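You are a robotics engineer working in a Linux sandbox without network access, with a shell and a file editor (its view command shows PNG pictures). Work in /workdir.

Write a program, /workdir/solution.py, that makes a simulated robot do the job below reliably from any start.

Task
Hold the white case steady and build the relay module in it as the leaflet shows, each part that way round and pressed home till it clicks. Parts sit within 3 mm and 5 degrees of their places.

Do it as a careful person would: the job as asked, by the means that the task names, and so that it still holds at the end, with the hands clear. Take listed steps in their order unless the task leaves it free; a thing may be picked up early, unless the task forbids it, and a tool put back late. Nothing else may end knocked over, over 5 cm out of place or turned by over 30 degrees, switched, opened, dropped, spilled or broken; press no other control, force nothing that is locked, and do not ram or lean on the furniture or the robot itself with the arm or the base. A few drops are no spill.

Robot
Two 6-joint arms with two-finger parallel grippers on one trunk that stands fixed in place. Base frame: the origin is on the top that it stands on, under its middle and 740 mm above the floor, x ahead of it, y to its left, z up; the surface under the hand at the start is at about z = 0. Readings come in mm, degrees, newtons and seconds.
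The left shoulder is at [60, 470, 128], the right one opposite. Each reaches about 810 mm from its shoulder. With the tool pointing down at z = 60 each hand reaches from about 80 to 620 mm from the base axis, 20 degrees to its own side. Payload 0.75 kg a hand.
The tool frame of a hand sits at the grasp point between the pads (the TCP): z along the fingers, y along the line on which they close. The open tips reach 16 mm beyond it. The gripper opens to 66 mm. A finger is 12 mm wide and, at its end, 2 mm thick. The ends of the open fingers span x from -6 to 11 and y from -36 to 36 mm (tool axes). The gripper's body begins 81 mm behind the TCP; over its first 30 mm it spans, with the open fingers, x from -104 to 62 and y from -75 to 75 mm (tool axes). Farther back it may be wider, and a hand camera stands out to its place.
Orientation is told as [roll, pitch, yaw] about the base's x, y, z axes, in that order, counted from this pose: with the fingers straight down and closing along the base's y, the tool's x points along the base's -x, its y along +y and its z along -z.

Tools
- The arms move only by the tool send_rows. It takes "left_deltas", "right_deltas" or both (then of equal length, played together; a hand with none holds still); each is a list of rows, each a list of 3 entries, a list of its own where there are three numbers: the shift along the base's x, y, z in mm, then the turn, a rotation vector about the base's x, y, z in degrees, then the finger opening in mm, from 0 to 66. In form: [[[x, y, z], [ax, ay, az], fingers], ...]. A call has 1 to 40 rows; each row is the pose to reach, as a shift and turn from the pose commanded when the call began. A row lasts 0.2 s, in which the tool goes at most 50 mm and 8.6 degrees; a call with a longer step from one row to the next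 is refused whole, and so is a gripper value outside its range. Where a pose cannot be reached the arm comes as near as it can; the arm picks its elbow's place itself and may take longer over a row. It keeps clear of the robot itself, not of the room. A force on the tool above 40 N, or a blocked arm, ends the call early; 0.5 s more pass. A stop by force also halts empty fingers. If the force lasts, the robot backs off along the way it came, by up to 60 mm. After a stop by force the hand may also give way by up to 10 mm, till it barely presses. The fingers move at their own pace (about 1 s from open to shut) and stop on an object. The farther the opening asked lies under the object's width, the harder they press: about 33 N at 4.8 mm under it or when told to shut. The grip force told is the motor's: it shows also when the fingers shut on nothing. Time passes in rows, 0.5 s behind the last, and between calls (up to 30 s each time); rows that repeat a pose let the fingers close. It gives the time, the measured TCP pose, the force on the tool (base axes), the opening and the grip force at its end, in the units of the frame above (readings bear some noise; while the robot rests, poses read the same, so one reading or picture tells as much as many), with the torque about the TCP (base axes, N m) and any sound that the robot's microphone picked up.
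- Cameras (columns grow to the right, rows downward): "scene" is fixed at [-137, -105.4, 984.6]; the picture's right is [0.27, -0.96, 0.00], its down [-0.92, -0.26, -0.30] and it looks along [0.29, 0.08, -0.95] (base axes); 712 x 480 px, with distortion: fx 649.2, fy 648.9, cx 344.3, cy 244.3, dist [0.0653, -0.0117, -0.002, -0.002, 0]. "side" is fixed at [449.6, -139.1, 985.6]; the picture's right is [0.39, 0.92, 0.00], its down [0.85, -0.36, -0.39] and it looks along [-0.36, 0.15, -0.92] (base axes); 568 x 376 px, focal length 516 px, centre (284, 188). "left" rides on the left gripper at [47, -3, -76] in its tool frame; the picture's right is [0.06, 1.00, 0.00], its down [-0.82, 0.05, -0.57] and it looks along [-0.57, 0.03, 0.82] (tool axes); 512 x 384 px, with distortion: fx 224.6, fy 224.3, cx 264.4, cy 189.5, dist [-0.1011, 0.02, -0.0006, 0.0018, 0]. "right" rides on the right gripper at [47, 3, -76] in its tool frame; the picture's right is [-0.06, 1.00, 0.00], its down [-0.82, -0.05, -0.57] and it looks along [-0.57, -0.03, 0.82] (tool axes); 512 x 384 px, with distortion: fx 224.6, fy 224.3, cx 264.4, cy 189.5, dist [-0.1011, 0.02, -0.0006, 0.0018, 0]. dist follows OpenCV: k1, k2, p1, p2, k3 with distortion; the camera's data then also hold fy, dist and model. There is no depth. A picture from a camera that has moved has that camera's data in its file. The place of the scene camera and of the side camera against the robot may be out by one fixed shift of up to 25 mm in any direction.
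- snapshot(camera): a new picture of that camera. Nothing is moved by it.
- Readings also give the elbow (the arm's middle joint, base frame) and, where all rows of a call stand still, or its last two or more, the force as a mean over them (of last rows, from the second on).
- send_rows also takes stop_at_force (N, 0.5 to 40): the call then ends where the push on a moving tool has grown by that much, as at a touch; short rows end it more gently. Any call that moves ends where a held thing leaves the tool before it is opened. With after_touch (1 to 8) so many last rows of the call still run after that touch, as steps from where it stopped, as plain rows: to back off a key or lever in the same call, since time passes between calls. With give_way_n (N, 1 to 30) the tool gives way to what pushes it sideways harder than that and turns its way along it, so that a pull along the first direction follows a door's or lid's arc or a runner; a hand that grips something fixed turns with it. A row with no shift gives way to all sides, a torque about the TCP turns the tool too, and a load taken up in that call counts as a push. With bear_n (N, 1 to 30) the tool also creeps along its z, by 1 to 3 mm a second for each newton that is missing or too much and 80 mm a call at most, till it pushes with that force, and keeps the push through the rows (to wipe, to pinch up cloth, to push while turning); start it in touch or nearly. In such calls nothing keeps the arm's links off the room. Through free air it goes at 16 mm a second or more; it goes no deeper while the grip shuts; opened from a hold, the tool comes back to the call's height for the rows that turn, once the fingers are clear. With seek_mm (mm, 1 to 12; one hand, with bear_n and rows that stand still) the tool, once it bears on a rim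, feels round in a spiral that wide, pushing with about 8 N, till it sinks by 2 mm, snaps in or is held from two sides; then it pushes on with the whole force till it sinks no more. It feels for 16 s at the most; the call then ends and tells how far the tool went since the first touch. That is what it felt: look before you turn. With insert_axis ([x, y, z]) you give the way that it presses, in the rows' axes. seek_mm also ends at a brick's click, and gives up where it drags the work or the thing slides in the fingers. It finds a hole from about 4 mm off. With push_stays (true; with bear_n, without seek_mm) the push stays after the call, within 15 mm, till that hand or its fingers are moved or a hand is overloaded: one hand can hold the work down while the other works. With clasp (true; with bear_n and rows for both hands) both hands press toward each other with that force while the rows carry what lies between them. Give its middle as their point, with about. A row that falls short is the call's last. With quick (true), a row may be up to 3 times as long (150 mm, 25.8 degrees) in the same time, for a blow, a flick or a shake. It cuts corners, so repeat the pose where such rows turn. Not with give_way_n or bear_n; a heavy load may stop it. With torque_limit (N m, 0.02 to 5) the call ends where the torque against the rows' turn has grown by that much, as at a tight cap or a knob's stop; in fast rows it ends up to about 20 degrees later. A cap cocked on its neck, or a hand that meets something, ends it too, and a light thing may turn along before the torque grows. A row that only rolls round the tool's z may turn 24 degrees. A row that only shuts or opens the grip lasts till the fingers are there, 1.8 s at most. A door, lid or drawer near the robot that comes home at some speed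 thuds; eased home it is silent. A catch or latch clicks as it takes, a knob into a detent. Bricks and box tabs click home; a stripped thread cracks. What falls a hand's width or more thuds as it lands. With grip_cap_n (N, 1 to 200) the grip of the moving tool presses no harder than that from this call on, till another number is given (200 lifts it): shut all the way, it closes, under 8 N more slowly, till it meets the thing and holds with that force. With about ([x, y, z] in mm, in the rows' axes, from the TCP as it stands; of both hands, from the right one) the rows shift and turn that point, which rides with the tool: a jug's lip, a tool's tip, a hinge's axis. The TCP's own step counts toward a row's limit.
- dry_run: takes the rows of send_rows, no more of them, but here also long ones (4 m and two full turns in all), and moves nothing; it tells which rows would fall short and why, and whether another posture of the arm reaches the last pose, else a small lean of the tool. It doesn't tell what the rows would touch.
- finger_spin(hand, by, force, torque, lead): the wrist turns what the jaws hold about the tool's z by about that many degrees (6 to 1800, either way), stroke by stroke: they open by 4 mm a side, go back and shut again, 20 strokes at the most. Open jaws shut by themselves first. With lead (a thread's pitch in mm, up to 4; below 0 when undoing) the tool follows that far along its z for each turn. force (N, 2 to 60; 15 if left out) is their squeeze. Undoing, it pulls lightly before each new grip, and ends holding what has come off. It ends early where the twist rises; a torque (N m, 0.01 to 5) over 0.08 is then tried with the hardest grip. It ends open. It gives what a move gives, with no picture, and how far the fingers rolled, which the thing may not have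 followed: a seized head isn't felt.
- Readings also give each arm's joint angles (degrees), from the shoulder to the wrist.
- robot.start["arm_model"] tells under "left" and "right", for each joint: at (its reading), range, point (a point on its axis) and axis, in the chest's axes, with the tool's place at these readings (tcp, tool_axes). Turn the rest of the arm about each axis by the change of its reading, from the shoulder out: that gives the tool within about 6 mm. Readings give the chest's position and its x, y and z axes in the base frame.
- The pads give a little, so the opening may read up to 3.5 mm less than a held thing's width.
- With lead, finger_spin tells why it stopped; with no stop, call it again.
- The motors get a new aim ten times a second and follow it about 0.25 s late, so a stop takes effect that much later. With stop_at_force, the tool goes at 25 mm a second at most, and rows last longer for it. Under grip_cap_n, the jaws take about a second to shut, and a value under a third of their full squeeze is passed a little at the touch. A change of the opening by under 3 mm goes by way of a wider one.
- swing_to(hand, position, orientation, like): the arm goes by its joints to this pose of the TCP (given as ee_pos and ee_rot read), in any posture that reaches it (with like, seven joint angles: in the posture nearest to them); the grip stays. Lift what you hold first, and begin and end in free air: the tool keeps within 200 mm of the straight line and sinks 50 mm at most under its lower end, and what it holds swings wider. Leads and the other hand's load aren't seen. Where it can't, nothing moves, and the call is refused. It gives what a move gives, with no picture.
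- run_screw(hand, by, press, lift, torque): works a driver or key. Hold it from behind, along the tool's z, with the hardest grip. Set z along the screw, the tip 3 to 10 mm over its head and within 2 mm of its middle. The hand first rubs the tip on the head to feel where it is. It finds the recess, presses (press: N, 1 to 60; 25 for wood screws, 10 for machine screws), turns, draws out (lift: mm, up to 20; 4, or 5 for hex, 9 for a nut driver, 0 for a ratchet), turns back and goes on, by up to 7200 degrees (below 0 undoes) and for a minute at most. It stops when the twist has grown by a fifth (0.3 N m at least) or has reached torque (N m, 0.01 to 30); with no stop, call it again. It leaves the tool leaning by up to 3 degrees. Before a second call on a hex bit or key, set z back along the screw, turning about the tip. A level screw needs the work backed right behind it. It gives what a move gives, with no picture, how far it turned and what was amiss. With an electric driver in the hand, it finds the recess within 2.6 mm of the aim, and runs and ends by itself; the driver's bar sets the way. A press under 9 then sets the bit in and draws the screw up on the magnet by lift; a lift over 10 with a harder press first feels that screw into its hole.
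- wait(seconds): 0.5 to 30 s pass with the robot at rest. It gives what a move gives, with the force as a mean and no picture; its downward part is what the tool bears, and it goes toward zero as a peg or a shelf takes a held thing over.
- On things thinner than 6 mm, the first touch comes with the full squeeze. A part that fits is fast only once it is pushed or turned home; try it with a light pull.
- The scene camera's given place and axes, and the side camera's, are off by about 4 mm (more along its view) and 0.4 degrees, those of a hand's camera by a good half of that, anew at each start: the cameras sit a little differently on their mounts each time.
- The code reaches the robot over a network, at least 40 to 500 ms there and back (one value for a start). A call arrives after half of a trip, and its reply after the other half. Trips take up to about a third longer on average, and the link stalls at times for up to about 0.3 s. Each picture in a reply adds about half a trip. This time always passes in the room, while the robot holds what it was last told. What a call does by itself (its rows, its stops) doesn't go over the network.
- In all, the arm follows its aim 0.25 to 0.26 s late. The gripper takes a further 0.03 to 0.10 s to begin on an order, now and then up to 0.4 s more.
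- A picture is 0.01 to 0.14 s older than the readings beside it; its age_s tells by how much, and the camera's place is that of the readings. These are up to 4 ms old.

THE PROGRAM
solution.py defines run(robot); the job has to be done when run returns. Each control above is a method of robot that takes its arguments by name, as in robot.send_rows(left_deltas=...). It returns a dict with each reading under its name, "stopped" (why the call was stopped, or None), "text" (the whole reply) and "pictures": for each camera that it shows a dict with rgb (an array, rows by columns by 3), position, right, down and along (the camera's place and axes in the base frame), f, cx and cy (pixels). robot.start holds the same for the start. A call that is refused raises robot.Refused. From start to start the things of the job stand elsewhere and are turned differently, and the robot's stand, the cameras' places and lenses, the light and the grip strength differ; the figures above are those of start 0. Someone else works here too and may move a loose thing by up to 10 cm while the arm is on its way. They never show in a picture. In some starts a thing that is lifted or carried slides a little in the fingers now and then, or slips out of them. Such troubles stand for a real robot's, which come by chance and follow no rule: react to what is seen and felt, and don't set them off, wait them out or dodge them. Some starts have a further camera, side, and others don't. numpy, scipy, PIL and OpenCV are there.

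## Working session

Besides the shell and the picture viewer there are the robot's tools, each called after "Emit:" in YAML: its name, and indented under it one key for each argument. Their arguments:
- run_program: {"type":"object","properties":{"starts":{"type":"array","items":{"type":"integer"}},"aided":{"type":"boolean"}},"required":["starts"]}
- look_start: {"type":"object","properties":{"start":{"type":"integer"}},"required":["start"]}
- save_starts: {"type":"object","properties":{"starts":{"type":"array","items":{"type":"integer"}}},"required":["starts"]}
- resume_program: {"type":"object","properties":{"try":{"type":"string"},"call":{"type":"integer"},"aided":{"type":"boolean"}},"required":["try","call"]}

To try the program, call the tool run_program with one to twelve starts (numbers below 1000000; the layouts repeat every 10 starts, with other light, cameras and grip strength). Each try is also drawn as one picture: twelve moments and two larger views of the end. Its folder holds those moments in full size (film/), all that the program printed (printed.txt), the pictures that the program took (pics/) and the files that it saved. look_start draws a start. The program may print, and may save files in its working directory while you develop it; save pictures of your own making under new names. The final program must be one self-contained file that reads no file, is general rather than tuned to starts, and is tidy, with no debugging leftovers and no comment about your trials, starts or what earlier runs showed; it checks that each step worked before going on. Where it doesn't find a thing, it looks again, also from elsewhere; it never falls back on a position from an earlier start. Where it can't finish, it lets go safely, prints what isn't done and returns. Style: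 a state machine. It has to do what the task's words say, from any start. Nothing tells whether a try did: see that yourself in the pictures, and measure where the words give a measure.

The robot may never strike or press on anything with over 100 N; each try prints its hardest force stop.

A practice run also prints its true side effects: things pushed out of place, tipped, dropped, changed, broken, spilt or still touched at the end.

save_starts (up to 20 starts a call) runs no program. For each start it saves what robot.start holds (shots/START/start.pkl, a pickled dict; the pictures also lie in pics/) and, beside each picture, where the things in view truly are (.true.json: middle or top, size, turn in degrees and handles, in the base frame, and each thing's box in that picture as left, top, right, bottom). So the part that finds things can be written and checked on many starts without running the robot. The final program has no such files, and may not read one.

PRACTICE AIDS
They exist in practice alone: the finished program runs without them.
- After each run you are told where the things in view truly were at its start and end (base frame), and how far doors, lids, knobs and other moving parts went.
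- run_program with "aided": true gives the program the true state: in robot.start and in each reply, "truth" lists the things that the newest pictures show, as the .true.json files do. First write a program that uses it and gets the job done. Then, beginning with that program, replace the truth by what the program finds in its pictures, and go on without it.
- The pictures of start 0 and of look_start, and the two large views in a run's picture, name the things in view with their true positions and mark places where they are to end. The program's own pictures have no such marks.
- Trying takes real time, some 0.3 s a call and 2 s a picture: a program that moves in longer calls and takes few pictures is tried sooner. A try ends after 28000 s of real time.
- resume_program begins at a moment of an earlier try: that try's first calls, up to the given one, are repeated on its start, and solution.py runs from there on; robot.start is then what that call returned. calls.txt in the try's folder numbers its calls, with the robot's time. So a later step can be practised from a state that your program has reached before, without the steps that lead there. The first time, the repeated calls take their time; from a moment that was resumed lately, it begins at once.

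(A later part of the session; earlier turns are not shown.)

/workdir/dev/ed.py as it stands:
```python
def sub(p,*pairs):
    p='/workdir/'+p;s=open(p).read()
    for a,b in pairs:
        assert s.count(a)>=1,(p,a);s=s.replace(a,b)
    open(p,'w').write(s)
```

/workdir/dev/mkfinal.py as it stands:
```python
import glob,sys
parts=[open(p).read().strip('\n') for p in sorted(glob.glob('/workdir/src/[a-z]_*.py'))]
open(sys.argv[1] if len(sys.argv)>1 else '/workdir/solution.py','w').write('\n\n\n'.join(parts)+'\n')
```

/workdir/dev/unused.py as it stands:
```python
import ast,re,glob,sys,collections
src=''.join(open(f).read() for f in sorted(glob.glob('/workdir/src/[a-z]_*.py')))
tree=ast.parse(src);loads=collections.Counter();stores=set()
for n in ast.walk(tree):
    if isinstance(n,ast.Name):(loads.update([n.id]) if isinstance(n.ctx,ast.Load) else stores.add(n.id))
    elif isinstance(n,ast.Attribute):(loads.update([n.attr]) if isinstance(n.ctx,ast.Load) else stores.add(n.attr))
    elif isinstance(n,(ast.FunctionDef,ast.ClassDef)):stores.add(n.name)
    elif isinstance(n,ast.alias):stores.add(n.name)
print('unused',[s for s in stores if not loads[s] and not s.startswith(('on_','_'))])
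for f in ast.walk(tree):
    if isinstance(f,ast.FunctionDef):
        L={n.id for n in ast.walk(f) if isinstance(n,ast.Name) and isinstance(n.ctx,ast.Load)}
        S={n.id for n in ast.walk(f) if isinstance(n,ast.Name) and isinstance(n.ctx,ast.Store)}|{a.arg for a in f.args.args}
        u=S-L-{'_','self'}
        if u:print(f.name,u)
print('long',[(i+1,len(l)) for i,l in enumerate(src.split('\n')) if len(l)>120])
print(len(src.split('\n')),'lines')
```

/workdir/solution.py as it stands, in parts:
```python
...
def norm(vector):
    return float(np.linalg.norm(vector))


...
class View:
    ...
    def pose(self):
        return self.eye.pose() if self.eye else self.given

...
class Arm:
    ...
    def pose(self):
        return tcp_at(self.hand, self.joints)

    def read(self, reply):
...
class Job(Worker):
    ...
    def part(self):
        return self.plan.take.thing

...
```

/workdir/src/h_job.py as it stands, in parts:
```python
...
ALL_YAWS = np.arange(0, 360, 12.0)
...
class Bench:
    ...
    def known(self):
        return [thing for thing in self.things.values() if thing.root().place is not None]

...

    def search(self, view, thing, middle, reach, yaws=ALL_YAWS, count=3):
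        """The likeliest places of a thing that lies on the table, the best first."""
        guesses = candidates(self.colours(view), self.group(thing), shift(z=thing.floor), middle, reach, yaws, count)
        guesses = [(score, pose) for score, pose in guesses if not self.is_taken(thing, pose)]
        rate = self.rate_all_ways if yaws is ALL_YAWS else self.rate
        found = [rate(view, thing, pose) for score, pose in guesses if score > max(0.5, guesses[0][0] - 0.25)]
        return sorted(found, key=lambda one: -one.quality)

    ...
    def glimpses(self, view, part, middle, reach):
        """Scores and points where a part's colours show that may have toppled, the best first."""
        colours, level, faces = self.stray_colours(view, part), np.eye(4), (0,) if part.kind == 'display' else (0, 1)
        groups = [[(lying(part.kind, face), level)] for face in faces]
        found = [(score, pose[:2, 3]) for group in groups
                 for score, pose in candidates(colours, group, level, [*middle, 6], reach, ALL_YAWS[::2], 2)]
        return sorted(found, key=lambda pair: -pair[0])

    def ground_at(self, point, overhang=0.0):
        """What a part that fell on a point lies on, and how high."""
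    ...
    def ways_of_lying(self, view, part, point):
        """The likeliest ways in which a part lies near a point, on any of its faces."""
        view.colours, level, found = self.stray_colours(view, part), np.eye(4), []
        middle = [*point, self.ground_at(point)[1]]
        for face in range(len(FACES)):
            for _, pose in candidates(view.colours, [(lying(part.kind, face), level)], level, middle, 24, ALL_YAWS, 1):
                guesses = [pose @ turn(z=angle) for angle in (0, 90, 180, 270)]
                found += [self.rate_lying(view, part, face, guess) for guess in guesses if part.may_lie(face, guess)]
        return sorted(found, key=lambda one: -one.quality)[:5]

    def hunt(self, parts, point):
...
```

```bash
cd /workdir; tail -n 60 runs/061_start126/printed.txt | cut -c1-220; grep -n "def build_things\|self.things = \|self.things\[" src/h_job.py | head; sed -n 1,64p src/h_job.py
```

```text
{'blue relay 1': 71.73368280914113, 'fuse': 100.22520893838066}
no side
ALIGN: dropped
hunt 134 blue relay 1 [ 195.2 -177.2] (5, 'tray', array([ 202.1, -174.2,   27.4])) []
righting blue relay 1 5 right 15 y-90p-12 [ 140.  -180.     0.     0.     0.   -86.4] 0s
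hunt 163 blue relay 1 [ 146.8 -176. ] (4, 'tray', array([ 275. , -254.7,   26. ])) []
STAND_UP: there is no room to stand the blue relay 1 up
hunt 176 blue relay 1 [ 146.  -176.8] (0, 'tray', array([ 269.9, -254.1,   27.3])) []
CHOOSE: there is no room to put the blue relay 1 in
CHOOSE: there is no room to put the blue relay 1 in
CHOOSE: there is no room to put the blue relay 1 in
CHOOSE: there is no room to put the blue relay 1 in
CHOOSE: there is no room to put the blue relay 1 in
CHOOSE: there is no room to put the blue relay 1 in
CHOOSE: there is no room to put the blue relay 1 in
CHOOSE: there is no room to put the blue relay 1 in
CHOOSE: there is no room to put the blue relay 1 in
CHOOSE: there is no room to put the blue relay 1 in
CHOOSE: there is no room to put the blue relay 1 in
CHOOSE: there is no room to put the blue relay 1 in
Not done: blue relay 1, blue relay 2, orange relay 2, converter, fuse, radio, hood, display, front left plug, front right plug, back right plug, back left plug
real 430s cpu 73s
45:        self.things = {kind: Thing(kind, kind) for kind in ('tray', 'case', 'board', 'hood', 'leaflet', 'rails')}
46:        self.case, self.tray = self.things['case'], self.things['tray']
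48:            self.things[name] = Thing(name, name.split()[0], shift(x, y, 5), self.tray)
321:        for base in (self.tray, self.things['hood'], self.case):
325:                    return self.things['board'] if base is self.case else base, level + base.shape.high[2]
396:        leaflet = self.things['leaflet']
# ----------------------------------------------------------------------------
# The bench: what is where, how the arms get about, and how things are found.
# ----------------------------------------------------------------------------

OTHER = {'left': 'right', 'right': 'left'}
REST_POSES = {'left': pointing((285, 300, 215), -45), 'right': pointing((230, -290, 230), 45)}
LOOKOUT = shift(45, 0, -150)
SCAN = [np.array([x, y], float) for x in (190, 60, -60, 300) for y in (0, -150, 170, -300, 310)]
TABLE, BEHIND = ((150, 0), (260, 420)), ((450, 0), (170, 220))  # middle and reach of a search
# How far off a guess may be: in mm and degrees, and in pixels.
WIDE = ([4, 4, 6, 2.5, 2.5, 2], 22)
NEAR = ([3, 3, 3, 1.5, 1.5, 1.5], 14)
STEADY = ([1.5, 1.5, 1.5, 0.2, 0.2, 0.5], 9)
CLOSE = ([1.2, 1.2, 1.2, 0.7, 0.7, 0.7], 7)
JUST_TAKEN = ([0.6, 0.3, 0.8, 0.3, 0.6, 0.3], 6)
HELD_STILL = ([0.15, 0.1, 0.15, 0.1, 0.2, 0.1], 4)
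HELD_LOOSE = ([3, 0.2, 5, 0.3, 1.2, 0.3], 22), ([3, 0.2, 5, 0.3, 6, 0.3], 22)  # slid, and tipped as well
ALL_YAWS = np.arange(0, 360, 12.0)
LOOKALIKES = {'plug': (90, 180, 270), **dict.fromkeys(TWO_WAY_KINDS, ())}
GOOD_FIT, CLEAR_FIT, GOOD_FIND, GOOD_GLIMPSE = 0.5, 0.62, 0.42, 0.5
SURE_FIND = {'plug': 0.58, 'hood': 0.62, 'tray': 0.5}


class Missing(Trouble):
    """A thing is not where it should be."""

    def __init__(self, thing):
        super().__init__(f'the {thing.name} is not where it was')
        self.thing = thing


class Moved(Trouble):
    """A thing was found near where it should be."""

    def __init__(self, thing):
        super().__init__(f'the {thing.name} has moved')
        self.thing = thing


class Bench:
    def __init__(self, robot):
        self.link = Link(robot)
        self.arms = self.link.arms
        self.chart = Chart(self.arms)
        self.things = {kind: Thing(kind, kind) for kind in ('tray', 'case', 'board', 'hood', 'leaflet', 'rails')}
        self.case, self.tray = self.things['case'], self.things['tray']
        for name, (x, y) in TRAY_PLACES.items():
            self.things[name] = Thing(name, name.split()[0], shift(x, y, 5), self.tray)
        self.plugs = [Thing(f'plug {k + 1}', 'plug') for k in range(4)]
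        self.things.update({plug.name: plug for plug in self.plugs})
        self.hold = self.berth = None
        self.table_colours = {}

    @property
    def holder(self):
        return self.hold and self.arms[self.hold.hand]

    def lost(self):
        return [thing for thing in self.things.values()
                if (thing.place is None or thing.astray) and thing.kind not in ('leaflet', 'rails')]

    def toppled(self):
        return [thing for thing in self.things.values() if thing.face]
```

```bash
cd /workdir/dev; python - <<'E'
from ed import sub
import os
os.chdir('/workdir')
sub('src/h_job.py',
("""    def search(self, view, thing, middle, reach, yaws=ALL_YAWS, count=3):
""","""    def is_twin(self, part, point):
        \"\"\"Whether another part of its kind is known to lie at a point.\"\"\"
        twins = [other for other in self.known() if other.kind == part.kind and other is not part]
        return any(norm(twin.pose()[:2, 3] - point) < 13 for twin in twins)

    def search(self, view, thing, middle, reach, yaws=ALL_YAWS, count=3):
"""),
("""        return sorted(found, key=lambda pair: -pair[0])

    def ground_at""","""        return sorted([pair for pair in found if not self.is_twin(part, pair[1])], key=lambda pair: -pair[0])

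    def ground_at"""),
("""        return sorted(found, key=lambda one: -one.quality)[:5]
""","""        found = [one for one in found if one.quality > 0 and not self.is_twin(part, one.seen[:2, 3])]
        return sorted(found, key=lambda one: -one.quality)[:5]
"""))
E
cd /workdir; grep -n "class Fit" -A25 src/*.py | cut -d- -f3-; grep -n "    def rate(" -A28 src/h_job.py; python dev/mkfinal.py; python -c "import ast;ast.parse(open('solution.py').read())"; awk 'length>120' solution.py | wc -l; grep -n "TRAY_PLACES =" -A4 src/*.py | cut -d- -f3-; grep -c "imwrite\|truth\|open(" solution.py
```

```text
src/d_view.py:159:class Fit:
    pose: np.ndarray           # in the camera's frame
    support: float = 0.0       # how much of the model's edges the picture shows
    count: int = 0             # lengths of edge in sight
    seen: np.ndarray = None    # in the base frame
    quality: float = 0.0       # by edges and colours together
    in_sight: float = 0.0      # the share of its colours that nothing hides
    lead: float = 0.0          # in quality, over the other ways round
    face: int = 0              # that the thing lies on


def fit(view, group, guess, doubt, others=(), pivot=None, up=None, reach=10, is_held=False):
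    """Refines the pose of a rigid group of bodies in the camera's frame.

    doubt: how far off the guess may be (mm and degrees, in the pivot's axes).
    is_held: whether edges that are seen against a finger count too.
    """
    pivot = shift(*group[0][0].middle) if pivot is None else pivot
    up = guess[:3, 2] if up is None else up
    doubt, twist = np.array(doubt, float), np.zeros(6)

    def posed(values):
        return guess @ pivot @ from_twist(values) @ inverse(pivot)

    rounds = ((reach, (2.5, 1.8, 1.4)), (5, (1.4, 1.1, 0.9)), (3, (0.9, 0.8, 0.8)))
    for number, (span, blurs) in enumerate(rounds):
187:    def rate(self, view, thing, guess):
188-        """Fits a thing near a guess, and tells how well edges and colours bear that out."""
189-        found = self.measure(view, thing, WIDE, guess)
190-        pattern = pattern_of(self.group(thing), inverse(found.pose)[:3, 3], -thing.floor, 400)
191-        (match,), (found.in_sight,) = self.colours(view).scores(pattern, found.pose)
192-        found.quality = min(found.support, 1.2) * match
193-        return found
194-
195-    def rate_all_ways(self, view, thing, guess):
196-        """The best fit among the ways round in which a thing looks much alike."""
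197-        best = self.rate(view, thing, guess)
198-        for _ in range(2 if best.quality > 0.2 else 0):
199-            level = upright(*best.seen[:2, 3], guess[2, 3], yaw_of(best.seen)) if thing.kind == 'plug' else best.seen
200-            rivals = [self.rate(view, thing, level @ turn(z=angle)) for angle in LOOKALIKES.get(thing.kind, (180,))]
201-            best, second = sorted([best, *rivals, Fit(None)], key=lambda one: -one.quality)[:2]
202-            best.lead = best.quality - second.quality
203-            if not any(best is rival for rival in rivals):
204-                break
205-        return best
206-
207-    def is_taken(self, thing, pose):
208-        """Whether another thing is known to lie there."""
209-        centre = np.r_[apply(pose, [*thing.shape.middle[:2], 6]), 0.0]
210-        boxes = [box for other in self.known() if other.root() is not thing and other.kind != 'rails'
211-                 and not isinstance(other.host, Arm) for box in other.boxes()]
212-        return box_gaps(centre[None], boxes)[0] < 6
213-
214-    def is_twin(self, part, point):
215-        """Whether another part of its kind is known to lie at a point."""
0
23.2, 30), 'blue relay 2': (24.8, 30),
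               'orange relay 2': (72.8, 30), 'radio': (-75, -30), 'converter': (-31, -30),
               'fuse': (7, -30), 'display': (67, -30)}
TWO_WAY_KINDS = ('orange', 'blue', 'converter', 'fuse')

0
```

```bash
cd /workdir; grep -n "    def measure(" -A24 src/h_job.py; cd dev; python - <<'E'
from ed import sub
import os
os.chdir('/workdir')
sub('src/h_job.py',("if one.quality > 0 and not self.is_twin","if not self.is_twin"))
E
cd /workdir; python dev/mkfinal.py; python -c "import solution; print(solution.run)"; python dev/unused.py; cp solution.py old/final_15.py; rm -rf old/src_15; cp -r src old/src_15; head -40 solution.py; tail -60 solution.py
```

```text
165:    def measure(self, view, thing, level, guess=None):
166-        """Fits a thing near where it is expected."""
167-        camera, arm, (doubt, reach) = inverse(view.pose), view.eye.arm, level
168-        others = [(other.shape, camera @ other.pose(arm)) for other in self.known()
169-                  if thing not in (other, other.host) and other.shape and other.kind != 'leaflet']
170-        guess = camera @ (thing.pose(arm) if guess is None else guess)
171-        pivot = inverse(thing.place) @ PAD if isinstance(thing.host, Arm) else None
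172-        found = fit(view, self.group(thing), guess, doubt, others, pivot, camera[:3, 2], reach, level in HELD_LOOSE)
173-        if reach > 10 and pivot is None:
174-            found = fit(view, self.group(thing), found.pose, CLOSE[0], others, up=camera[:3, 2], reach=CLOSE[1])
175-        found.seen = view.pose @ found.pose
176-        return found
177-
178-    def colours(self, view):
179-        if view.colours is None:
180-            loads = [(load.shape, inverse(view.pose) @ load.pose()) for load in self.loads()]
181-            balls = [arm_balls(arm.hand, arm.joints, hand_balls(arm.gap))
182-                     for arm in self.arms.values() if arm is not view.eye.arm]
183-            usual_table = self.table_colours[view.eye.source]
184-            view.colours = Colours(view, usual_table, loads, np.concatenate([POST_BALLS, *balls]))
185-        return view.colours
186-
187-    def rate(self, view, thing, guess):
188-        """Fits a thing near a guess, and tells how well edges and colours bear that out."""
189-        found = self.measure(view, thing, WIDE, guess)
<function run at 0x7f417d6ad580>
unused ['numpy']
long []
2751 lines
"""Builds the relay module in the white case with two arms.

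Every thing has a solid model. It is found by its colours and measured by fitting its edges to a hand camera's
picture, so that parts are lined up with the case as that camera sees both, whatever the joints read. For each step
of the leaflet, a planner picks a grasp for the part and a hold for the other hand on one of the case's ears. A part
counts as home when it has clicked and is seen in its place. The state machine is the class Job, at the end.
"""

import copy
import functools
import itertools
from contextlib import contextmanager, suppress
from dataclasses import dataclass
from enum import Enum

import cv2
import numpy as np
from scipy.spatial import ConvexHull, cKDTree
from scipy.spatial.distance import cdist
from scipy.spatial.transform import Rotation

# ----------------------------------------------------------------------------
# Poses: 4 x 4 matrices in mm; angles in degrees.
# ----------------------------------------------------------------------------


def shift(x=0.0, y=0.0, z=0.0):
    pose = np.eye(4)
    pose[:3, 3] = x, y, z
    return pose


def turn(x=0.0, y=0.0, z=0.0):
    pose = np.eye(4)
    pose[:3, :3] = cv2.Rodrigues(np.radians([float(x), float(y), float(z)]))[0]
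    return pose


def inverse(pose):
    back = np.eye(4)

    def on_release(self):
        step, part, arm, is_new = self.step, self.part, self.part.host, self.step.name not in self.done
        part.put(self.case, step.home)
        self.done[step.name] = part
        self.tries = self.misfits = self.slides = self.relays = 0
        self.spurned = []
        self.let_go(arm, GRIPS[step.kind])
        if not self.looks_seated(arm, step, part) and is_new:
            print(f'the {part.name} does not seem to sit right')
            self.pops_before[step.name] = -1
        return State.CHOOSE

    def on_recover(self):
        """Takes stock after a trouble: what is still held, and what has to be looked for."""
        self.link.call('wait', seconds=1)
        for arm in self.arms.values():
            part = self.load(arm)
            if part and arm.gap < part.held_by.width / 2:
                if self.is_near_home(self.step, part, 3):
                    part.put(self.case, self.step.short_of_home(self.offset(self.step, part)[0]))
                else:
                    part.fall()
            elif part and self.done.get(self.step.name) is part:
                return State.RELEASE
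        for arm in self.arms.values():
            if arm is not self.holder:
                self.retreat(arm, self.step)
        if self.hold and (self.times_spurned(self.hold.grasp) or not self.hold.grip.is_met_by(self.holder.gap)):
            self.clear_hands()
        if isinstance(self.trouble, Missing):
            thing = self.trouble.thing
            (thing.root() if self.tries % 2 or thing.host is self.case else thing).astray = True
        return State.CHOOSE

    def on_finish(self):
        if self.loads():
            return State.SET_DOWN
        self.clear_hands()
        if self.berth is None or self.case in self.lost() or not self.is_astray(self.case.pose()) or self.slides > 9:
            return State.END
        self.target = self.way_back()
        return State.MAKE_ROOM if self.target else State.END

    def on_give_up(self):
        """Lowers what a hand still holds until it touches, and takes both hands clear, as far as they will go."""
        for arm in self.arms.values():
            with suppress(Trouble):
                if self.load(arm):
                    arm.aim_at(above(arm.aim, -arm.pose[2, 3]), stop_at_force=10, free=False)
                    self.load(arm).fall()
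            with suppress(Trouble):
                arm.grip(min(arm.gap + 14, OPEN))
                self.leave(arm, STANDOFF)
                self.rest(arm)
        return State.END


def run(robot):
    Job(robot).run()
```

Emit:
run_program:
  starts: [140,141,142,143,144,145,146,147,148,149]
  aided: false

```text
start 140: the program ran to its end; ended at 1008 s after 739 calls; force stops 0; side effects: none; picture: runs/062_start140/film.png
truly, at the start (base frame, mm): white module case middle [167.0, 38.0, 7.0], turned -64.0 degrees; green relay board middle [55.0, 281.0, 28.0], turned -89.0 degrees; orange relay middle [203.0, -155.0, 21.0], turned -76.0 degrees; blue relay middle [226.0, -248.0, 21.0], turned -76.0 degrees; blue relay middle [215.0, -201.0, 21.0], turned -76.0 degrees; orange relay middle [238.0, -295.0, 21.0], turned -76.0 degrees; silver converter module middle [155.0, -208.0, 20.0], turned -76.0 degrees; red radio module middle [144.0, -165.0, 22.0], turned -76.0 degrees; yellow fuse middle [164.0, -245.0, 19.0], turned -76.0 degrees; grey module hood middle [224.0, 262.0, 24.0], turned -103.0 degrees; black display middle [178.0, -303.0, 15.0], turned -76.0 degrees; green terminal plug middle [-67.0, -113.0, 7.0], turned -80.0 degrees; green terminal plug middle [64.0, -202.0, 7.0], turned -64.0 degrees; green terminal plug middle [-2.0, -259.0, 7.0], turned 53.0 degrees; green terminal plug middle [-30.0, -343.0, 7.0], turned 121.0 degrees; leaflet middle [384.0, 120.0, 133.0], turned -90.0 degrees
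truly, at the end (base frame, mm): white module case middle [174.0, 9.0, 7.0], turned -76.0 degrees; green relay board middle [174.0, 9.0, 24.0], turned -76.0 degrees; grey module hood middle [174.0, 9.0, 34.0], turned -75.0 degrees; black display middle [183.0, -25.0, 61.0], turned -75.0 degrees; green terminal plug middle [118.0, 32.0, 22.0], turned -77.0 degrees; green terminal plug middle [229.0, -14.0, 22.0], turned 104.0 degrees; green terminal plug middle [136.0, -38.0, 22.0], turned -75.0 degrees; green terminal plug middle [211.0, 56.0, 22.0], turned 105.0 degrees; leaflet middle [384.0, 120.0, 133.0], turned -90.0 degrees; parts holder middle [193.0, -231.0, 6.0], turned -76.0 degrees; plate rest middle [55.0, 282.0, 6.0], turned -89.0 degrees; carton of type plates middle [530.0, -395.0, 25.0], turned -95.0 degrees
MAKE_ROOM: the plug 3 is not where it was
The module is built.

start 141: the program ran to its end; ended at 1321 s after 987 calls; force stops 0; side effects: none; picture: runs/062_start141/film.png
truly, at the start (base frame, mm): white module case middle [111.0, 19.0, 7.0], turned -93.0 degrees; green relay board middle [9.0, 252.0, 28.0], turned -63.0 degrees; orange relay middle [268.0, -165.0, 21.0], turned -114.0 degrees; blue relay middle [230.0, -253.0, 21.0], turned -114.0 degrees; blue relay middle [249.0, -209.0, 21.0], turned -114.0 degrees; orange relay middle [210.0, -297.0, 21.0], turned -114.0 degrees; silver converter module middle [197.0, -178.0, 20.0], turned -114.0 degrees; red radio module middle [215.0, -138.0, 22.0], turned -114.0 degrees; yellow fuse middle [182.0, -213.0, 19.0], turned -114.0 degrees; grey module hood middle [244.0, 174.0, 24.0], turned -58.0 degrees; black display middle [158.0, -268.0, 15.0],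 turned -114.0 degrees; green terminal plug middle [90.0, -140.0, 7.0], turned -64.0 degrees; green terminal plug middle [62.0, -232.0, 7.0], turned -96.0 degrees; green terminal plug middle [-9.0, -142.0, 7.0], turned 118.0 degrees; green terminal plug middle [65.0, -286.0, 7.0], turned 66.0 degrees; leaflet middle [455.0, -50.0, 133.0], turned -87.0 degrees
truly, at the end (base frame, mm): white module case middle [138.0, 25.0, 7.0], turned -71.0 degrees; green relay board middle [138.0, 25.0, 24.0], turned -71.0 degrees; grey module hood middle [138.0, 25.0, 34.0], turned -71.0 degrees; black display middle [149.0, -9.0, 61.0], turned -71.0 degrees; green terminal plug middle [195.0, 6.0, 22.0], turned 109.0 degrees; green terminal plug middle [104.0, -25.0, 22.0], turned -70.0 degrees; green terminal plug middle [171.0, 75.0, 22.0], turned 109.0 degrees; green terminal plug middle [81.0, 44.0, 22.0], turned -71.0 degrees; parts holder middle [213.0, -220.0, 6.0], turned -113.0 degrees; carton of rail clips middle [520.0, 455.0, 28.0], turned -86.0 degrees; plate rest middle [9.0, 252.0, 6.0], turned -63.0 degrees; leaflet middle [455.0, -50.0, 133.0], turned -87.0 degrees; carton of type plates middle [530.0, -395.0, 25.0], turned -95.0 degrees
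PRESS: the case is not where it was
PRESS: the plug 3 did not click home
The module is built.

start 142: the program ran to its end; ended at 1022 s after 718 calls; force stops 0; side effects: none; picture: runs/062_start142/film.png
truly, at the start (base frame, mm): white module case middle [181.0, 22.0, 7.0], turned -56.0 degrees; green relay board middle [48.0, 278.0, 28.0], turned -118.0 degrees; orange relay middle [315.0, -244.0, 21.0], turned -125.0 degrees; blue relay middle [261.0, -323.0, 21.0], turned -125.0 degrees; blue relay middle [288.0, -283.0, 21.0], turned -125.0 degrees; orange relay middle [233.0, -362.0, 21.0], turned -125.0 degrees; silver converter module middle [243.0, -243.0, 20.0], turned -125.0 degrees; red radio module middle [268.0, -206.0, 22.0], turned -125.0 degrees; yellow fuse middle [222.0, -274.0, 19.0], turned -125.0 degrees; grey module hood middle [224.0, 274.0, 24.0], turned -69.0 degrees; black display middle [187.0, -323.0, 15.0], turned -125.0 degrees; green terminal plug middle [102.0, -156.0, 7.0], turned -121.0 degrees; green terminal plug middle [33.0, -155.0, 7.0], turned -121.0 degrees; green terminal plug middle [66.0, -216.0, 7.0], turned 101.0 degrees; green terminal plug middle [56.0, -278.0, 7.0], turned 55.0 degrees; leaflet middle [465.0, 107.0, 133.0], turned -106.0 degrees
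truly, at the end (base frame, mm): white module case middle [189.0, 10.0, 7.0], turned -71.0 degrees; green relay board middle [189.0, 10.0, 24.0], turned -71.0 degrees; grey module hood middle [189.0, 10.0, 34.0], turned -72.0 degrees; black display middle [200.0, -24.0, 61.0], turned -72.0 degrees; green terminal plug middle [222.0, 59.0, 22.0], turned 109.0 degrees; green terminal plug middle [245.0, -9.0, 22.0], turned 108.0 degrees; green terminal plug middle [131.0, 29.0, 22.0], turned -73.0 degrees; green terminal plug middle [155.0, -40.0, 22.0], turned -70.0 degrees; parts holder middle [249.0, -290.0, 6.0], turned -125.0 degrees; leaflet middle [465.0, 107.0, 133.0], turned -106.0 degrees; plate rest middle [48.0, 279.0, 6.0], turned -118.0 degrees; carton of rail clips middle [570.0, 455.0, 28.0], turned -86.0 degrees; carton of type plates middle [580.0, -395.0, 25.0], turned -95.0 degrees
PICK: the left arm cannot reach its goal
HOLD: the case is not where it was
The module is built.

start 143: the program ran to its end; ended at 1127 s after 941 calls; force stops 0; side effects: none; picture: runs/062_start143/film.png
truly, at the start (base frame, mm): white module case middle [194.0, 22.0, 7.0], turned -101.0 degrees; green relay board middle [45.0, 249.0, 28.0], turned -95.0 degrees; orange relay middle [246.0, -148.0, 21.0], turned -68.0 degrees; blue relay middle [282.0, -238.0, 21.0], turned -68.0 degrees; blue relay middle [264.0, -193.0, 21.0], turned -68.0 degrees; orange relay middle [300.0, -282.0, 21.0], turned -68.0 degrees; silver converter module middle [205.0, -208.0, 20.0], turned -68.0 degrees; red radio module middle [189.0, -167.0, 22.0], turned -68.0 degrees; yellow fuse middle [220.0, -243.0, 19.0], turned -68.0 degrees; grey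 module hood middle [197.0, 290.0, 24.0], turned -122.0 degrees; black display middle [242.0, -299.0, 15.0], turned -68.0 degrees; green terminal plug middle [96.0, -48.0, 7.0], turned -71.0 degrees; green terminal plug middle [64.0, -191.0, 7.0], turned -108.0 degrees; green terminal plug middle [26.0, -252.0, 7.0], turned 74.0 degrees; green terminal plug middle [122.0, -367.0, 7.0], turned 80.0 degrees; leaflet middle [491.0, 94.0, 133.0], turned -93.0 degrees
truly, at the end (base frame, mm): white module case middle [184.0, 17.0, 7.0], turned -107.0 degrees; green relay board middle [184.0, 17.0, 24.0], turned -108.0 degrees; orange relay middle [204.0, 77.0, 28.0], turned -107.0 degrees; blue relay middle [193.0, 45.0, 28.0], turned -107.0 degrees; blue relay middle [198.0, 61.0, 28.0], turned -107.0 degrees; orange relay middle [188.0, 29.0, 28.0], turned -107.0 degrees; silver converter module middle [176.0, -9.0, 27.0], turned -107.0 degrees; red radio module middle [170.0, -27.0, 30.0], turned -107.0 degrees; yellow fuse middle [166.0, -43.0, 26.0], turned -108.0 degrees; grey module hood middle [184.0, 17.0, 34.0], turned -108.0 degrees; black display middle [173.0, -17.0, 61.0], turned -108.0 degrees; green terminal plug middle [219.0, -32.0, 22.0], turned 72.0 degrees; green terminal plug middle [149.0, 66.0, 22.0], turned -108.0 degrees; green terminal plug middle [128.0, -3.0, 22.0], turned -107.0 degrees; green terminal plug middle [240.0, 37.0, 22.0], turned 73.0 degrees; parts holder middle [247.0, -226.0, 6.0], turned -69.0 degrees
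ALIGN: the plug 1 would not line up
The module is built.

start 144: the program ran to its end; ended at 1081 s after 758 calls; force stops 0; side effects: none; picture: runs/062_start144/film.png
truly, at the start (base frame, mm): white module case middle [156.0, 26.0, 7.0], turned -56.0 degrees; green relay board middle [-6.0, 260.0, 28.0], turned -69.0 degrees; orange relay middle [210.0, -179.0, 21.0], turned -79.0 degrees; blue relay middle [228.0, -273.0, 21.0], turned -79.0 degrees; blue relay middle [219.0, -226.0, 21.0], turned -79.0 degrees; orange relay middle [237.0, -320.0, 21.0], turned -79.0 degrees; silver converter module middle [158.0, -230.0, 20.0], turned -79.0 degrees; red radio module middle [150.0, -186.0, 22.0], turned -79.0 degrees; yellow fuse middle [165.0, -267.0, 19.0], turned -79.0 degrees; grey module hood middle [216.0, 321.0, 24.0], turned -109.0 degrees; black display middle [177.0, -326.0, 15.0], turned -79.0 degrees; green terminal plug middle [-14.0, -90.0, 7.0], turned -114.0 degrees; green terminal plug middle [20.0, -154.0, 7.0], turned -116.0 degrees; green terminal plug middle [-40.0, -235.0, 7.0], turned 71.0 degrees; green terminal plug middle [8.0, -229.0, 7.0], turned 117.0 degrees; leaflet middle [420.0, 60.0, 133.0], turned -97.0 degrees
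truly, at the end (base frame, mm): white module case middle [187.0, 9.0, 7.0], turned -75.0 degrees; green relay board middle [187.0, 9.0, 24.0], turned -75.0 degrees; orange relay middle [171.0, 69.0, 29.0], turned -75.0 degrees; blue relay middle [180.0, 36.0, 29.0], turned -75.0 degrees; blue relay middle [175.0, 53.0, 29.0], turned -75.0 degrees; orange relay middle [184.0, 20.0, 29.0], turned -75.0 degrees; silver converter module middle [195.0, -17.0, 27.0], turned -75.0 degrees; red radio module middle [199.0, -36.0, 29.0], turned -75.0 degrees; yellow fuse middle [204.0, -52.0, 27.0], turned -75.0 degrees; grey module hood middle [187.0, 9.0, 34.0], turned -75.0 degrees; black display middle [197.0, -26.0, 61.0], turned -75.0 degrees; green terminal plug middle [224.0, 56.0, 22.0], turned 105.0 degrees; green terminal plug middle [132.0, 31.0, 22.0], turned -75.0 degrees; green terminal plug middle [151.0, -39.0, 22.0], turned -74.0 degrees; green terminal plug middle [243.0, -14.0, 22.0], turned 104.0 degrees; parts holder middle [194.0, -257.0, 6.0], turned -79.0 degrees
The module is built.

start 145: the program ran to its end; ended at 1242 s after 719 calls; force stops 0; side effects: none; picture: runs/062_start145/film.png
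truly, at the start (base frame, mm): white module case middle [142.0, 18.0, 7.0], turned -109.0 degrees; green relay board middle [17.0, 268.0, 28.0], turned -78.0 degrees; orange relay middle [209.0, -173.0, 21.0], turned -99.0 degrees; blue relay middle [195.0, -268.0, 21.0], turned -99.0 degrees; blue relay middle [202.0, -220.0, 21.0], turned -99.0 degrees; orange relay middle [187.0, -315.0, 21.0], turned -99.0 degrees; silver converter module middle [144.0, -203.0, 20.0], turned -99.0 degrees; red radio module middle [151.0, -160.0, 22.0], turned -99.0 degrees; yellow fuse middle [138.0, -241.0, 19.0], turned -99.0 degrees; grey module hood middle [150.0, 275.0, 24.0], turned -103.0 degrees; black display middle [129.0, -300.0, 15.0], turned -99.0 degrees; green terminal plug middle [-26.0, -162.0, 7.0], turned -80.0 degrees; green terminal plug middle [17.0, -161.0, 7.0], turned -89.0 degrees; green terminal plug middle [-23.0, -214.0, 7.0], turned 75.0 degrees; green terminal plug middle [25.0, -211.0, 7.0], turned 109.0 degrees; carton of rail clips middle [520.0, 455.0, 28.0], turned -86.0 degrees
truly, at the end (base frame, mm): white module case middle [158.0, 47.0, 7.0], turned -109.0 degrees; green relay board middle [158.0, 47.0, 24.0], turned -109.0 degrees; orange relay middle [179.0, 107.0, 28.0], turned -109.0 degrees; blue relay middle [167.0, 74.0, 28.0], turned -109.0 degrees; blue relay middle [174.0, 90.0, 28.0], turned -109.0 degrees; orange relay middle [162.0, 58.0, 28.0], turned -109.0 degrees; silver converter module middle [150.0, 21.0, 27.0], turned -109.0 degrees; red radio module middle [143.0, 4.0, 29.0], turned -109.0 degrees; yellow fuse middle [138.0, -13.0, 26.0], turned -109.0 degrees; grey module hood middle [158.0, 47.0, 34.0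], turned -109.0 degrees; black display middle [147.0, 13.0, 61.0], turned -109.0 degrees; green terminal plug middle [102.0, 29.0, 22.0], turned -109.0 degrees; green terminal plug middle [192.0, -2.0, 22.0], turned 71.0 degrees; green terminal plug middle [215.0, 65.0, 22.0], turned 71.0 degrees; green terminal plug middle [125.0, 97.0, 22.0], turned -109.0 degrees; parts holder middle [169.0, -239.0, 6.0], turned -100.0 degrees
ALIGN: the plug 1 would not line up
The module is built.

start 146: the program ran to its end; ended at 1096 s after 944 calls; force stops 0; side effects: none; picture: runs/062_start146/film.png
truly, at the start (base frame, mm): white module case middle [187.0, 30.0, 7.0], turned -67.0 degrees; green relay board middle [-15.0, 231.0, 28.0], turned -110.0 degrees; orange relay middle [266.0, -163.0, 21.0], turned -88.0 degrees; blue relay middle [269.0, -259.0, 21.0], turned -88.0 degrees; blue relay middle [267.0, -211.0, 21.0], turned -88.0 degrees; orange relay middle [270.0, -307.0, 21.0], turned -88.0 degrees; silver converter module middle [207.0, -205.0, 20.0], turned -88.0 degrees; red radio module middle [206.0, -161.0, 22.0], turned -88.0 degrees; yellow fuse middle [208.0, -243.0, 19.0], turned -88.0 degrees; grey module hood middle [196.0, 259.0, 24.0], turned -121.0 degrees; black display middle [210.0, -303.0, 15.0], turned -88.0 degrees; green terminal plug middle [89.0, -126.0, 7.0], turned -95.0 degrees; green terminal plug middle [42.0, -226.0, 7.0], turned -57.0 degrees; green terminal plug middle [7.0, -300.0, 7.0], turned 81.0 degrees; green terminal plug middle [-43.0, -245.0, 7.0], turned 82.0 degrees; leaflet middle [445.0, -12.0, 133.0], turned -97.0 degrees
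truly, at the end (base frame, mm): white module case middle [178.0, -13.0, 7.0], turned -79.0 degrees; green relay board middle [178.0, -13.0, 24.0], turned -79.0 degrees; grey module hood middle [178.0, -13.0, 34.0], turned -79.0 degrees; black display middle [185.0, -48.0, 61.0], turned -79.0 degrees; green terminal plug middle [232.0, -40.0, 22.0], turned 101.0 degrees; green terminal plug middle [138.0, -57.0, 22.0], turned -79.0 degrees; green terminal plug middle [219.0, 32.0, 22.0], turned 101.0 degrees; green terminal plug middle [125.0, 14.0, 22.0], turned -80.0 degrees; parts holder middle [238.0, -238.0, 6.0], turned -88.0 degrees; carton of rail clips middle [520.0, 455.0, 28.0], turned -86.0 degrees; leaflet middle [445.0, -12.0, 133.0], turned -97.0 degrees; plate rest middle [-15.0, 231.0, 6.0], turned -110.0 degrees; carton of type plates middle [530.0, -395.0, 25.0], turned -95.0 degrees
PICK: the plug 1 is not where it was
HOLD: the case is not where it was
HOLD: the case is not where it was
The module is built.

start 147: the program ran to its end; ended at 1435 s after 1221 calls; force stops 0; side effects: none; picture: runs/062_start147/film.png
truly, at the start (base frame, mm): white module case middle [186.0, 52.0, 7.0], turned -104.0 degrees; green relay board middle [55.0, 269.0, 28.0], turned -105.0 degrees; orange relay middle [228.0, -158.0, 21.0], turned -93.0 degrees; blue relay middle [223.0, -254.0, 21.0], turned -93.0 degrees; blue relay middle [225.0, -206.0, 21.0], turned -93.0 degrees; orange relay middle [220.0, -302.0, 21.0], turned -93.0 degrees; silver converter module middle [166.0, -195.0, 20.0], turned -93.0 degrees; red radio module middle [168.0, -151.0, 22.0], turned -93.0 degrees; yellow fuse middle [164.0, -233.0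, 19.0], turned -93.0 degrees; grey module hood middle [215.0, 304.0, 24.0], turned -112.0 degrees; black display middle [161.0, -293.0, 15.0], turned -93.0 degrees; green terminal plug middle [73.0, -49.0, 7.0], turned -82.0 degrees; green terminal plug middle [55.0, -133.0, 7.0], turned -63.0 degrees; green terminal plug middle [72.0, -283.0, 7.0], turned 78.0 degrees; green terminal plug middle [69.0, -201.0, 7.0], turned 122.0 degrees; leaflet middle [431.0, 11.0, 133.0], turned -105.0 degrees
truly, at the end (base frame, mm): white module case middle [183.0, 43.0, 7.0], turned -106.0 degrees; green relay board middle [183.0, 43.0, 24.0], turned -106.0 degrees; grey module hood middle [183.0, 43.0, 34.0], turned -106.0 degrees; black display middle [172.0, 9.0, 61.0], turned -106.0 degrees; green terminal plug middle [73.0, -49.0, 7.0], turned -82.0 degrees; green terminal plug middle [218.0, -5.0, 22.0], turned 74.0 degrees; green terminal plug middle [127.0, 22.0, 22.0], turned -106.0 degrees; green terminal plug middle [146.0, 91.0, 22.0], turned -107.0 degrees; parts holder middle [197.0, -228.0, 6.0], turned -94.0 degrees; plate rest middle [55.0, 269.0, 6.0], turned -105.0 degrees; carton of rail clips middle [520.0, 455.0, 28.0], turned -86.0 degrees; leaflet middle [431.0, 11.0, 133.0], turned -105.0 degrees; carton of type plates middle [530.0, -395.0, 25.0], turned -95.0 degrees
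PRESS: the plug 1 would not line up
MAKE_ROOM: the right arm was held up: out of reach
MAKE_ROOM: the right arm was held up: out of reach
MAKE_ROOM: the right arm was held up: out of reach
MAKE_ROOM: the right arm was held up: out of reach
MAKE_ROOM: the right arm was held up: out of reach
MAKE_ROOM: the right arm was held up: out of reach
CHOOSE: there is no room to put the back left plug in
CHOOSE: there is no room to put the back left plug in
RELAY: the left arm was held up: out of reach
CHOOSE: there is no room to put the back left plug in
CHOOSE: there is no room to put the back left plug in
CHOOSE: there is no room to put the back left plug in
CHOOSE: there is no room to put the back left plug in
CHOOSE: there is no room to put the back left plug in
CHOOSE: there is no room to put the back left plug in
Not done: back left plug

start 148: the program ran to its end; ended at 936 s after 820 calls; force stops 0; side effects: none; picture: runs/062_start148/film.png
truly, at the start (base frame, mm): white module case middle [174.0, -5.0, 7.0], turned -90.0 degrees; green relay board middle [61.0, 297.0, 28.0], turned -71.0 degrees; orange relay middle [262.0, -177.0, 21.0], turned -87.0 degrees; blue relay middle [268.0, -272.0, 21.0], turned -87.0 degrees; blue relay middle [265.0, -224.0, 21.0], turned -87.0 degrees; orange relay middle [271.0, -320.0, 21.0], turned -87.0 degrees; silver converter module middle [204.0, -220.0, 20.0], turned -87.0 degrees; red radio module middle [202.0, -176.0, 22.0], turned -87.0 degrees; yellow fuse middle [207.0, -258.0, 19.0], turned -87.0 degrees; grey module hood middle [193.0, 270.0, 24.0], turned -103.0 degrees; black display middle [210.0, -318.0, 15.0], turned -87.0 degrees; green terminal plug middle [-9.0, -127.0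, 7.0], turned -65.0 degrees; green terminal plug middle [79.0, -178.0, 7.0], turned -126.0 degrees; green terminal plug middle [18.0, -224.0, 7.0], turned 79.0 degrees; green terminal plug middle [4.0, -292.0, 7.0], turned 78.0 degrees; leaflet middle [486.0, 7.0, 133.0], turned -79.0 degrees
truly, at the end (base frame, mm): white module case middle [190.0, 5.0, 7.0], turned -103.0 degrees; green relay board middle [190.0, 5.0, 24.0], turned -103.0 degrees; orange relay middle [204.0, 67.0, 28.0], turned -103.0 degrees; blue relay middle [197.0, 34.0, 29.0], turned -103.0 degrees; blue relay middle [200.0, 50.0, 29.0], turned -103.0 degrees; orange relay middle [193.0, 17.0, 28.0], turned -103.0 degrees; silver converter module middle [184.0, -21.0, 27.0], turned -103.0 degrees; red radio module middle [180.0, -40.0, 29.0], turned -102.0 degrees; yellow fuse middle [176.0, -56.0, 27.0], turned -102.0 degrees; grey module hood middle [190.0, 5.0, 34.0], turned -103.0 degrees; black display middle [182.0, -30.0, 61.0], turned -103.0 degrees; green terminal plug middle [229.0, -41.0, 22.0], turned 77.0 degrees; green terminal plug middle [152.0, 51.0, 22.0], turned -103.0 degrees; green terminal plug middle [136.0, -19.0, 22.0], turned -102.0 degrees; green terminal plug middle [245.0, 30.0, 22.0], turned 78.0 degrees; parts holder middle [237.0, -251.0, 6.0], turned -87.0 degrees
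The module is built.

start 149: the program ran to its end; ended at 1320 s after 649 calls; force stops 0; side effects: none; picture: runs/062_start149/film.png
truly, at the start (base frame, mm): white module case middle [162.0, 31.0, 7.0], turned -122.0 degrees; green relay board middle [50.0, 249.0, 28.0], turned -98.0 degrees; orange relay middle [267.0, -208.0, 21.0], turned -99.0 degrees; blue relay middle [251.0, -302.0, 21.0], turned -99.0 degrees; blue relay middle [259.0, -255.0, 21.0], turned -99.0 degrees; orange relay middle [244.0, -350.0, 21.0], turned -99.0 degrees; silver converter module middle [201.0, -237.0, 20.0], turned -99.0 degrees; red radio module middle [208.0, -194.0, 22.0], turned -99.0 degrees; yellow fuse middle [195.0, -275.0, 19.0], turned -99.0 degrees; grey module hood middle [276.0, 300.0, 24.0], turned -79.0 degrees; black display middle [185.0, -334.0, 15.0], turned -99.0 degrees; green terminal plug middle [93.0, -120.0, 7.0], turned -98.0 degrees; green terminal plug middle [153.0, -136.0, 7.0], turned -73.0 degrees; green terminal plug middle [123.0, -206.0, 7.0], turned 103.0 degrees; green terminal plug middle [90.0, -254.0, 7.0], turned 70.0 degrees; leaflet middle [511.0, 85.0, 133.0], turned -87.0 degrees
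truly, at the end (base frame, mm): white module case middle [166.0, 9.0, 7.0], turned -110.0 degrees; green relay board middle [166.0, 9.0, 24.0], turned -110.0 degrees; orange relay middle [188.0, 68.0, 28.0], turned -110.0 degrees; blue relay middle [176.0, 36.0, 28.0], turned -110.0 degrees; blue relay middle [182.0, 52.0, 28.0], turned -111.0 degrees; orange relay middle [170.0, 20.0, 28.0], turned -110.0 degrees; silver converter module middle [156.0, -17.0, 27.0], turned -110.0 degrees; red radio module middle [150.0, -35.0, 29.0], turned -110.0 degrees; yellow fuse middle [144.0, -51.0, 26.0], turned -110.0 degrees; grey module hood middle [166.0, 9.0, 34.0], turned -110.0 degrees; black display middle [153.0, -25.0, 61.0], turned -110.0 degrees; green terminal plug middle [134.0, 59.0, 22.0], turned -110.0 degrees; green terminal plug middle [223.0, 26.0, 22.0], turned 70.0 degrees; green terminal plug middle [109.0, -8.0, 22.0], turned -110.0 degrees; green terminal plug middle [198.0, -42.0, 22.0], turned 70.0 degrees; parts holder middle [226.0, -277.0, 6.0], turned -101.0 degrees
The module is built.
```

```bash
cd /workdir; ls runs/062_start147 runs/062_start147/film; wc -l runs/062_start147/calls.txt; grep -n "out of reach\|short" runs/062_start147/calls.txt | cut -c1-260 | head -30; grep -n "out of reach" -B25 -A12 src/*.py | cut -d- -f3- | head -120
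```

```text
runs/062_start147:
calls.txt
film
film.png
pics
printed.txt
solution.py

runs/062_start147/film:
00_0s.png
01_61s.png
02_106s.png
03_172s.png
04_245s.png
05_382s.png
06_528s.png
07_769s.png
08_902s.png
09_1115s.png
10_1301s.png
11_1435s.png
1221 runs/062_start147/calls.txt
        rates, error = jacobian(self.hand, self.reading), step_between(tcp_at(self.hand, self.reading), self.read_pose)
        self.reading += np.linalg.solve(rates.T @ rates + 2 * np.eye(6), rates.T @ error)
        self.gap = reply[self.hand + '_opening']
        self.force = np.array(reply.get(self.hand + '_mean force', reply[self.hand + '_contact_force']))

    def solve(self, pose):
        return joints_for(self.hand, pose, self.reading)

    def band(self):
        """Half the friction band of each joint; the shoulder's grows with the arm's reach."""
        _, fore, wrist, _ = links(self.hand, self.joints)
        reach = sum(norm((frame[:3, 3] - shoulder(self.hand))[:2]) for frame in (fore, wrist)) / 600
        return np.array([0.12, 0.42 + 0.5 * reach, 0.34, 0.12, 0.12, 0.1])

    def lead(self):
        """How far each joint's aim is ahead of it."""
        aimed = self.solve(self.aim)
        return self.droop.copy() if aimed is None else wrapped(aimed - self.reading)

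    def play(self, poses, opening=None, free=True, heading=None, **options):
        """Sends the aim through poses, one a row."""
        if opening is not None:
            self.opening = float(np.clip(opening, 0, OPEN))
        before = self.reading
        reply = self.link.send({self: poses}, **options)
src/f_arm.py:74:        if 'out of reach' in reply['text']:
            self.aim = tcp_at(self.hand, self.reading + self.droop)
        elif free and not reply['stopped']:
            lead, band, moved = self.lead(), self.band(), self.reading - before
            sliding = np.sign(moved if heading is None else heading) * (np.abs(moved) > 0.25)
            self.droop = np.where(sliding, lead - sliding * band, np.clip(self.droop, lead - band, lead + band))
        return reply

    def grip(self, opening, **options):
        return self.play([self.aim], opening, free=False, **options)

    def aim_at(self, aim, speed=8.0, rest=0, **options):
        """Takes the aim to a pose in short, even rows."""

        leads = self.droop + self.band() * np.clip(onward / 0.03, -1, 1) + bend(self.hand, joints, force)
        return tcp_at(self.hand, joints - self.offsets + leads)

    def aim_to_stand(self, joints, force=NO_FORCE, point=None):
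        """The aim that keeps the arm in a posture while it pushes with a force."""
        return tcp_at(self.hand, joints - self.offsets + self.droop + bend(self.hand, joints, force, point))

    def may_reach(self, pose, opening):
        """Asks the robot, which keeps its hands off its own body by a margin, whether a pose is allowed."""
        joints = joints_for(self.hand, pose)
        step = step_between(self.aim, pose if joints is None else tcp_at(self.hand, joints - self.offsets))
        reply = self.link.call('dry_run', **{self.hand + '_deltas': [[step[:3].tolist(), step[3:].tolist(), opening]]})
        return 'no clear posture' not in reply['text']

    def settle(self, goal, tolerance=0.5, axis=(0, 0, 1), tries=5):
        """Brings the arm to a goal nearby, unless it comes down on something; along the axis it may be farther off."""
        for _ in range(tries):
            error = step_between(self.pose, goal)
            along = error[:3] @ axis
            off = max(norm(error[:3] - along * np.array(axis)), abs(along) / 2.5, norm(error[3:]) / 2.5)
            if off < tolerance or self.force[2] > BORNE:
                break
            self.check(self.aim_at(self.aim_for(goal, slack=0.5), rest=1))

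    def check(self, reply):
src/f_arm.py:144:        if reply['stopped'] or 'out of reach' in reply['text']:
src/f_arm.py:145:            raise Blocked(f'the {self.hand} arm was held up: {reply["stopped"] or "out of reach"}')
        return reply

    def line(self, goal):
        """Postures along a straight way of the TCP."""
        step = step_between(self.pose, goal)
        count = int(max(norm(step[:3]) / 3, norm(step[3:]), 1)) + 1
        path = [self.joints]
        for share in np.arange(1, count + 1) / count:
            path.append(joints_for(self.hand, stepped(self.pose, step * share), path[-1]))
            if path[-1] is None:
                raise Blocked(f'the {self.hand} arm cannot reach its goal')

        for share in (1, 0.7, 0.4) if height > 5 else ():
            goal = shift(z=share * height) @ self.pose
            if reachable(self.hand, goal, self.joints) is not None:
                return self.slide(goal)


class Link:
    """The robot's controls, keeping both arms' readings up to date."""

    def __init__(self, robot):
        self.robot, self.reply = robot, robot.start
        self.arms = {hand: Arm(hand, self) for hand in HANDS}
        self.fixed_cameras = [camera for camera in ('scene', 'side') if camera in robot.start['pictures']]
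        self.clicks = self.pops = 0

    def send(self, aims, **options):
        """Sends the aims of one arm or both through poses, one a row."""
        for arm, poses in aims.items():
            steps = [step_between(arm.aim, pose) for pose in poses]
            options[arm.hand + '_deltas'] = [[s[:3].tolist(), s[3:].tolist(), arm.opening] for s in steps]
        reply = self.call('send_rows', **options)
        for arm, poses in aims.items():
            arm.aim = poses[-1]
            if 'is now the measured' in reply['text']:
                arm.aim, arm.droop, arm.adrift = arm.read_pose, USUAL_DROOP, True
src/f_arm.py:232:            arm.adrift |= 'out of reach' in reply['text']
        return reply

    def ramp(self, aims, speed=5.0, rest=1):
        """Takes the aims of both arms to poses nearby, in step."""
        steps = {arm: step_between(arm.aim, aim) for arm, aim in aims.items()}
        count = int(np.clip(max(max(norm(s[:3]) / speed, norm(s[3:]) / 3) for s in steps.values()) + 1, 1, 36))
        shares = np.minimum(np.arange(1, count + rest + 1) / count, 1)
        return self.send({arm: [stepped(arm.aim, step * share) for share in shares] for arm, step in steps.items()})

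    def call(self, control, **arguments):
        try:
            reply = getattr(self.robot, control)(**arguments)
```

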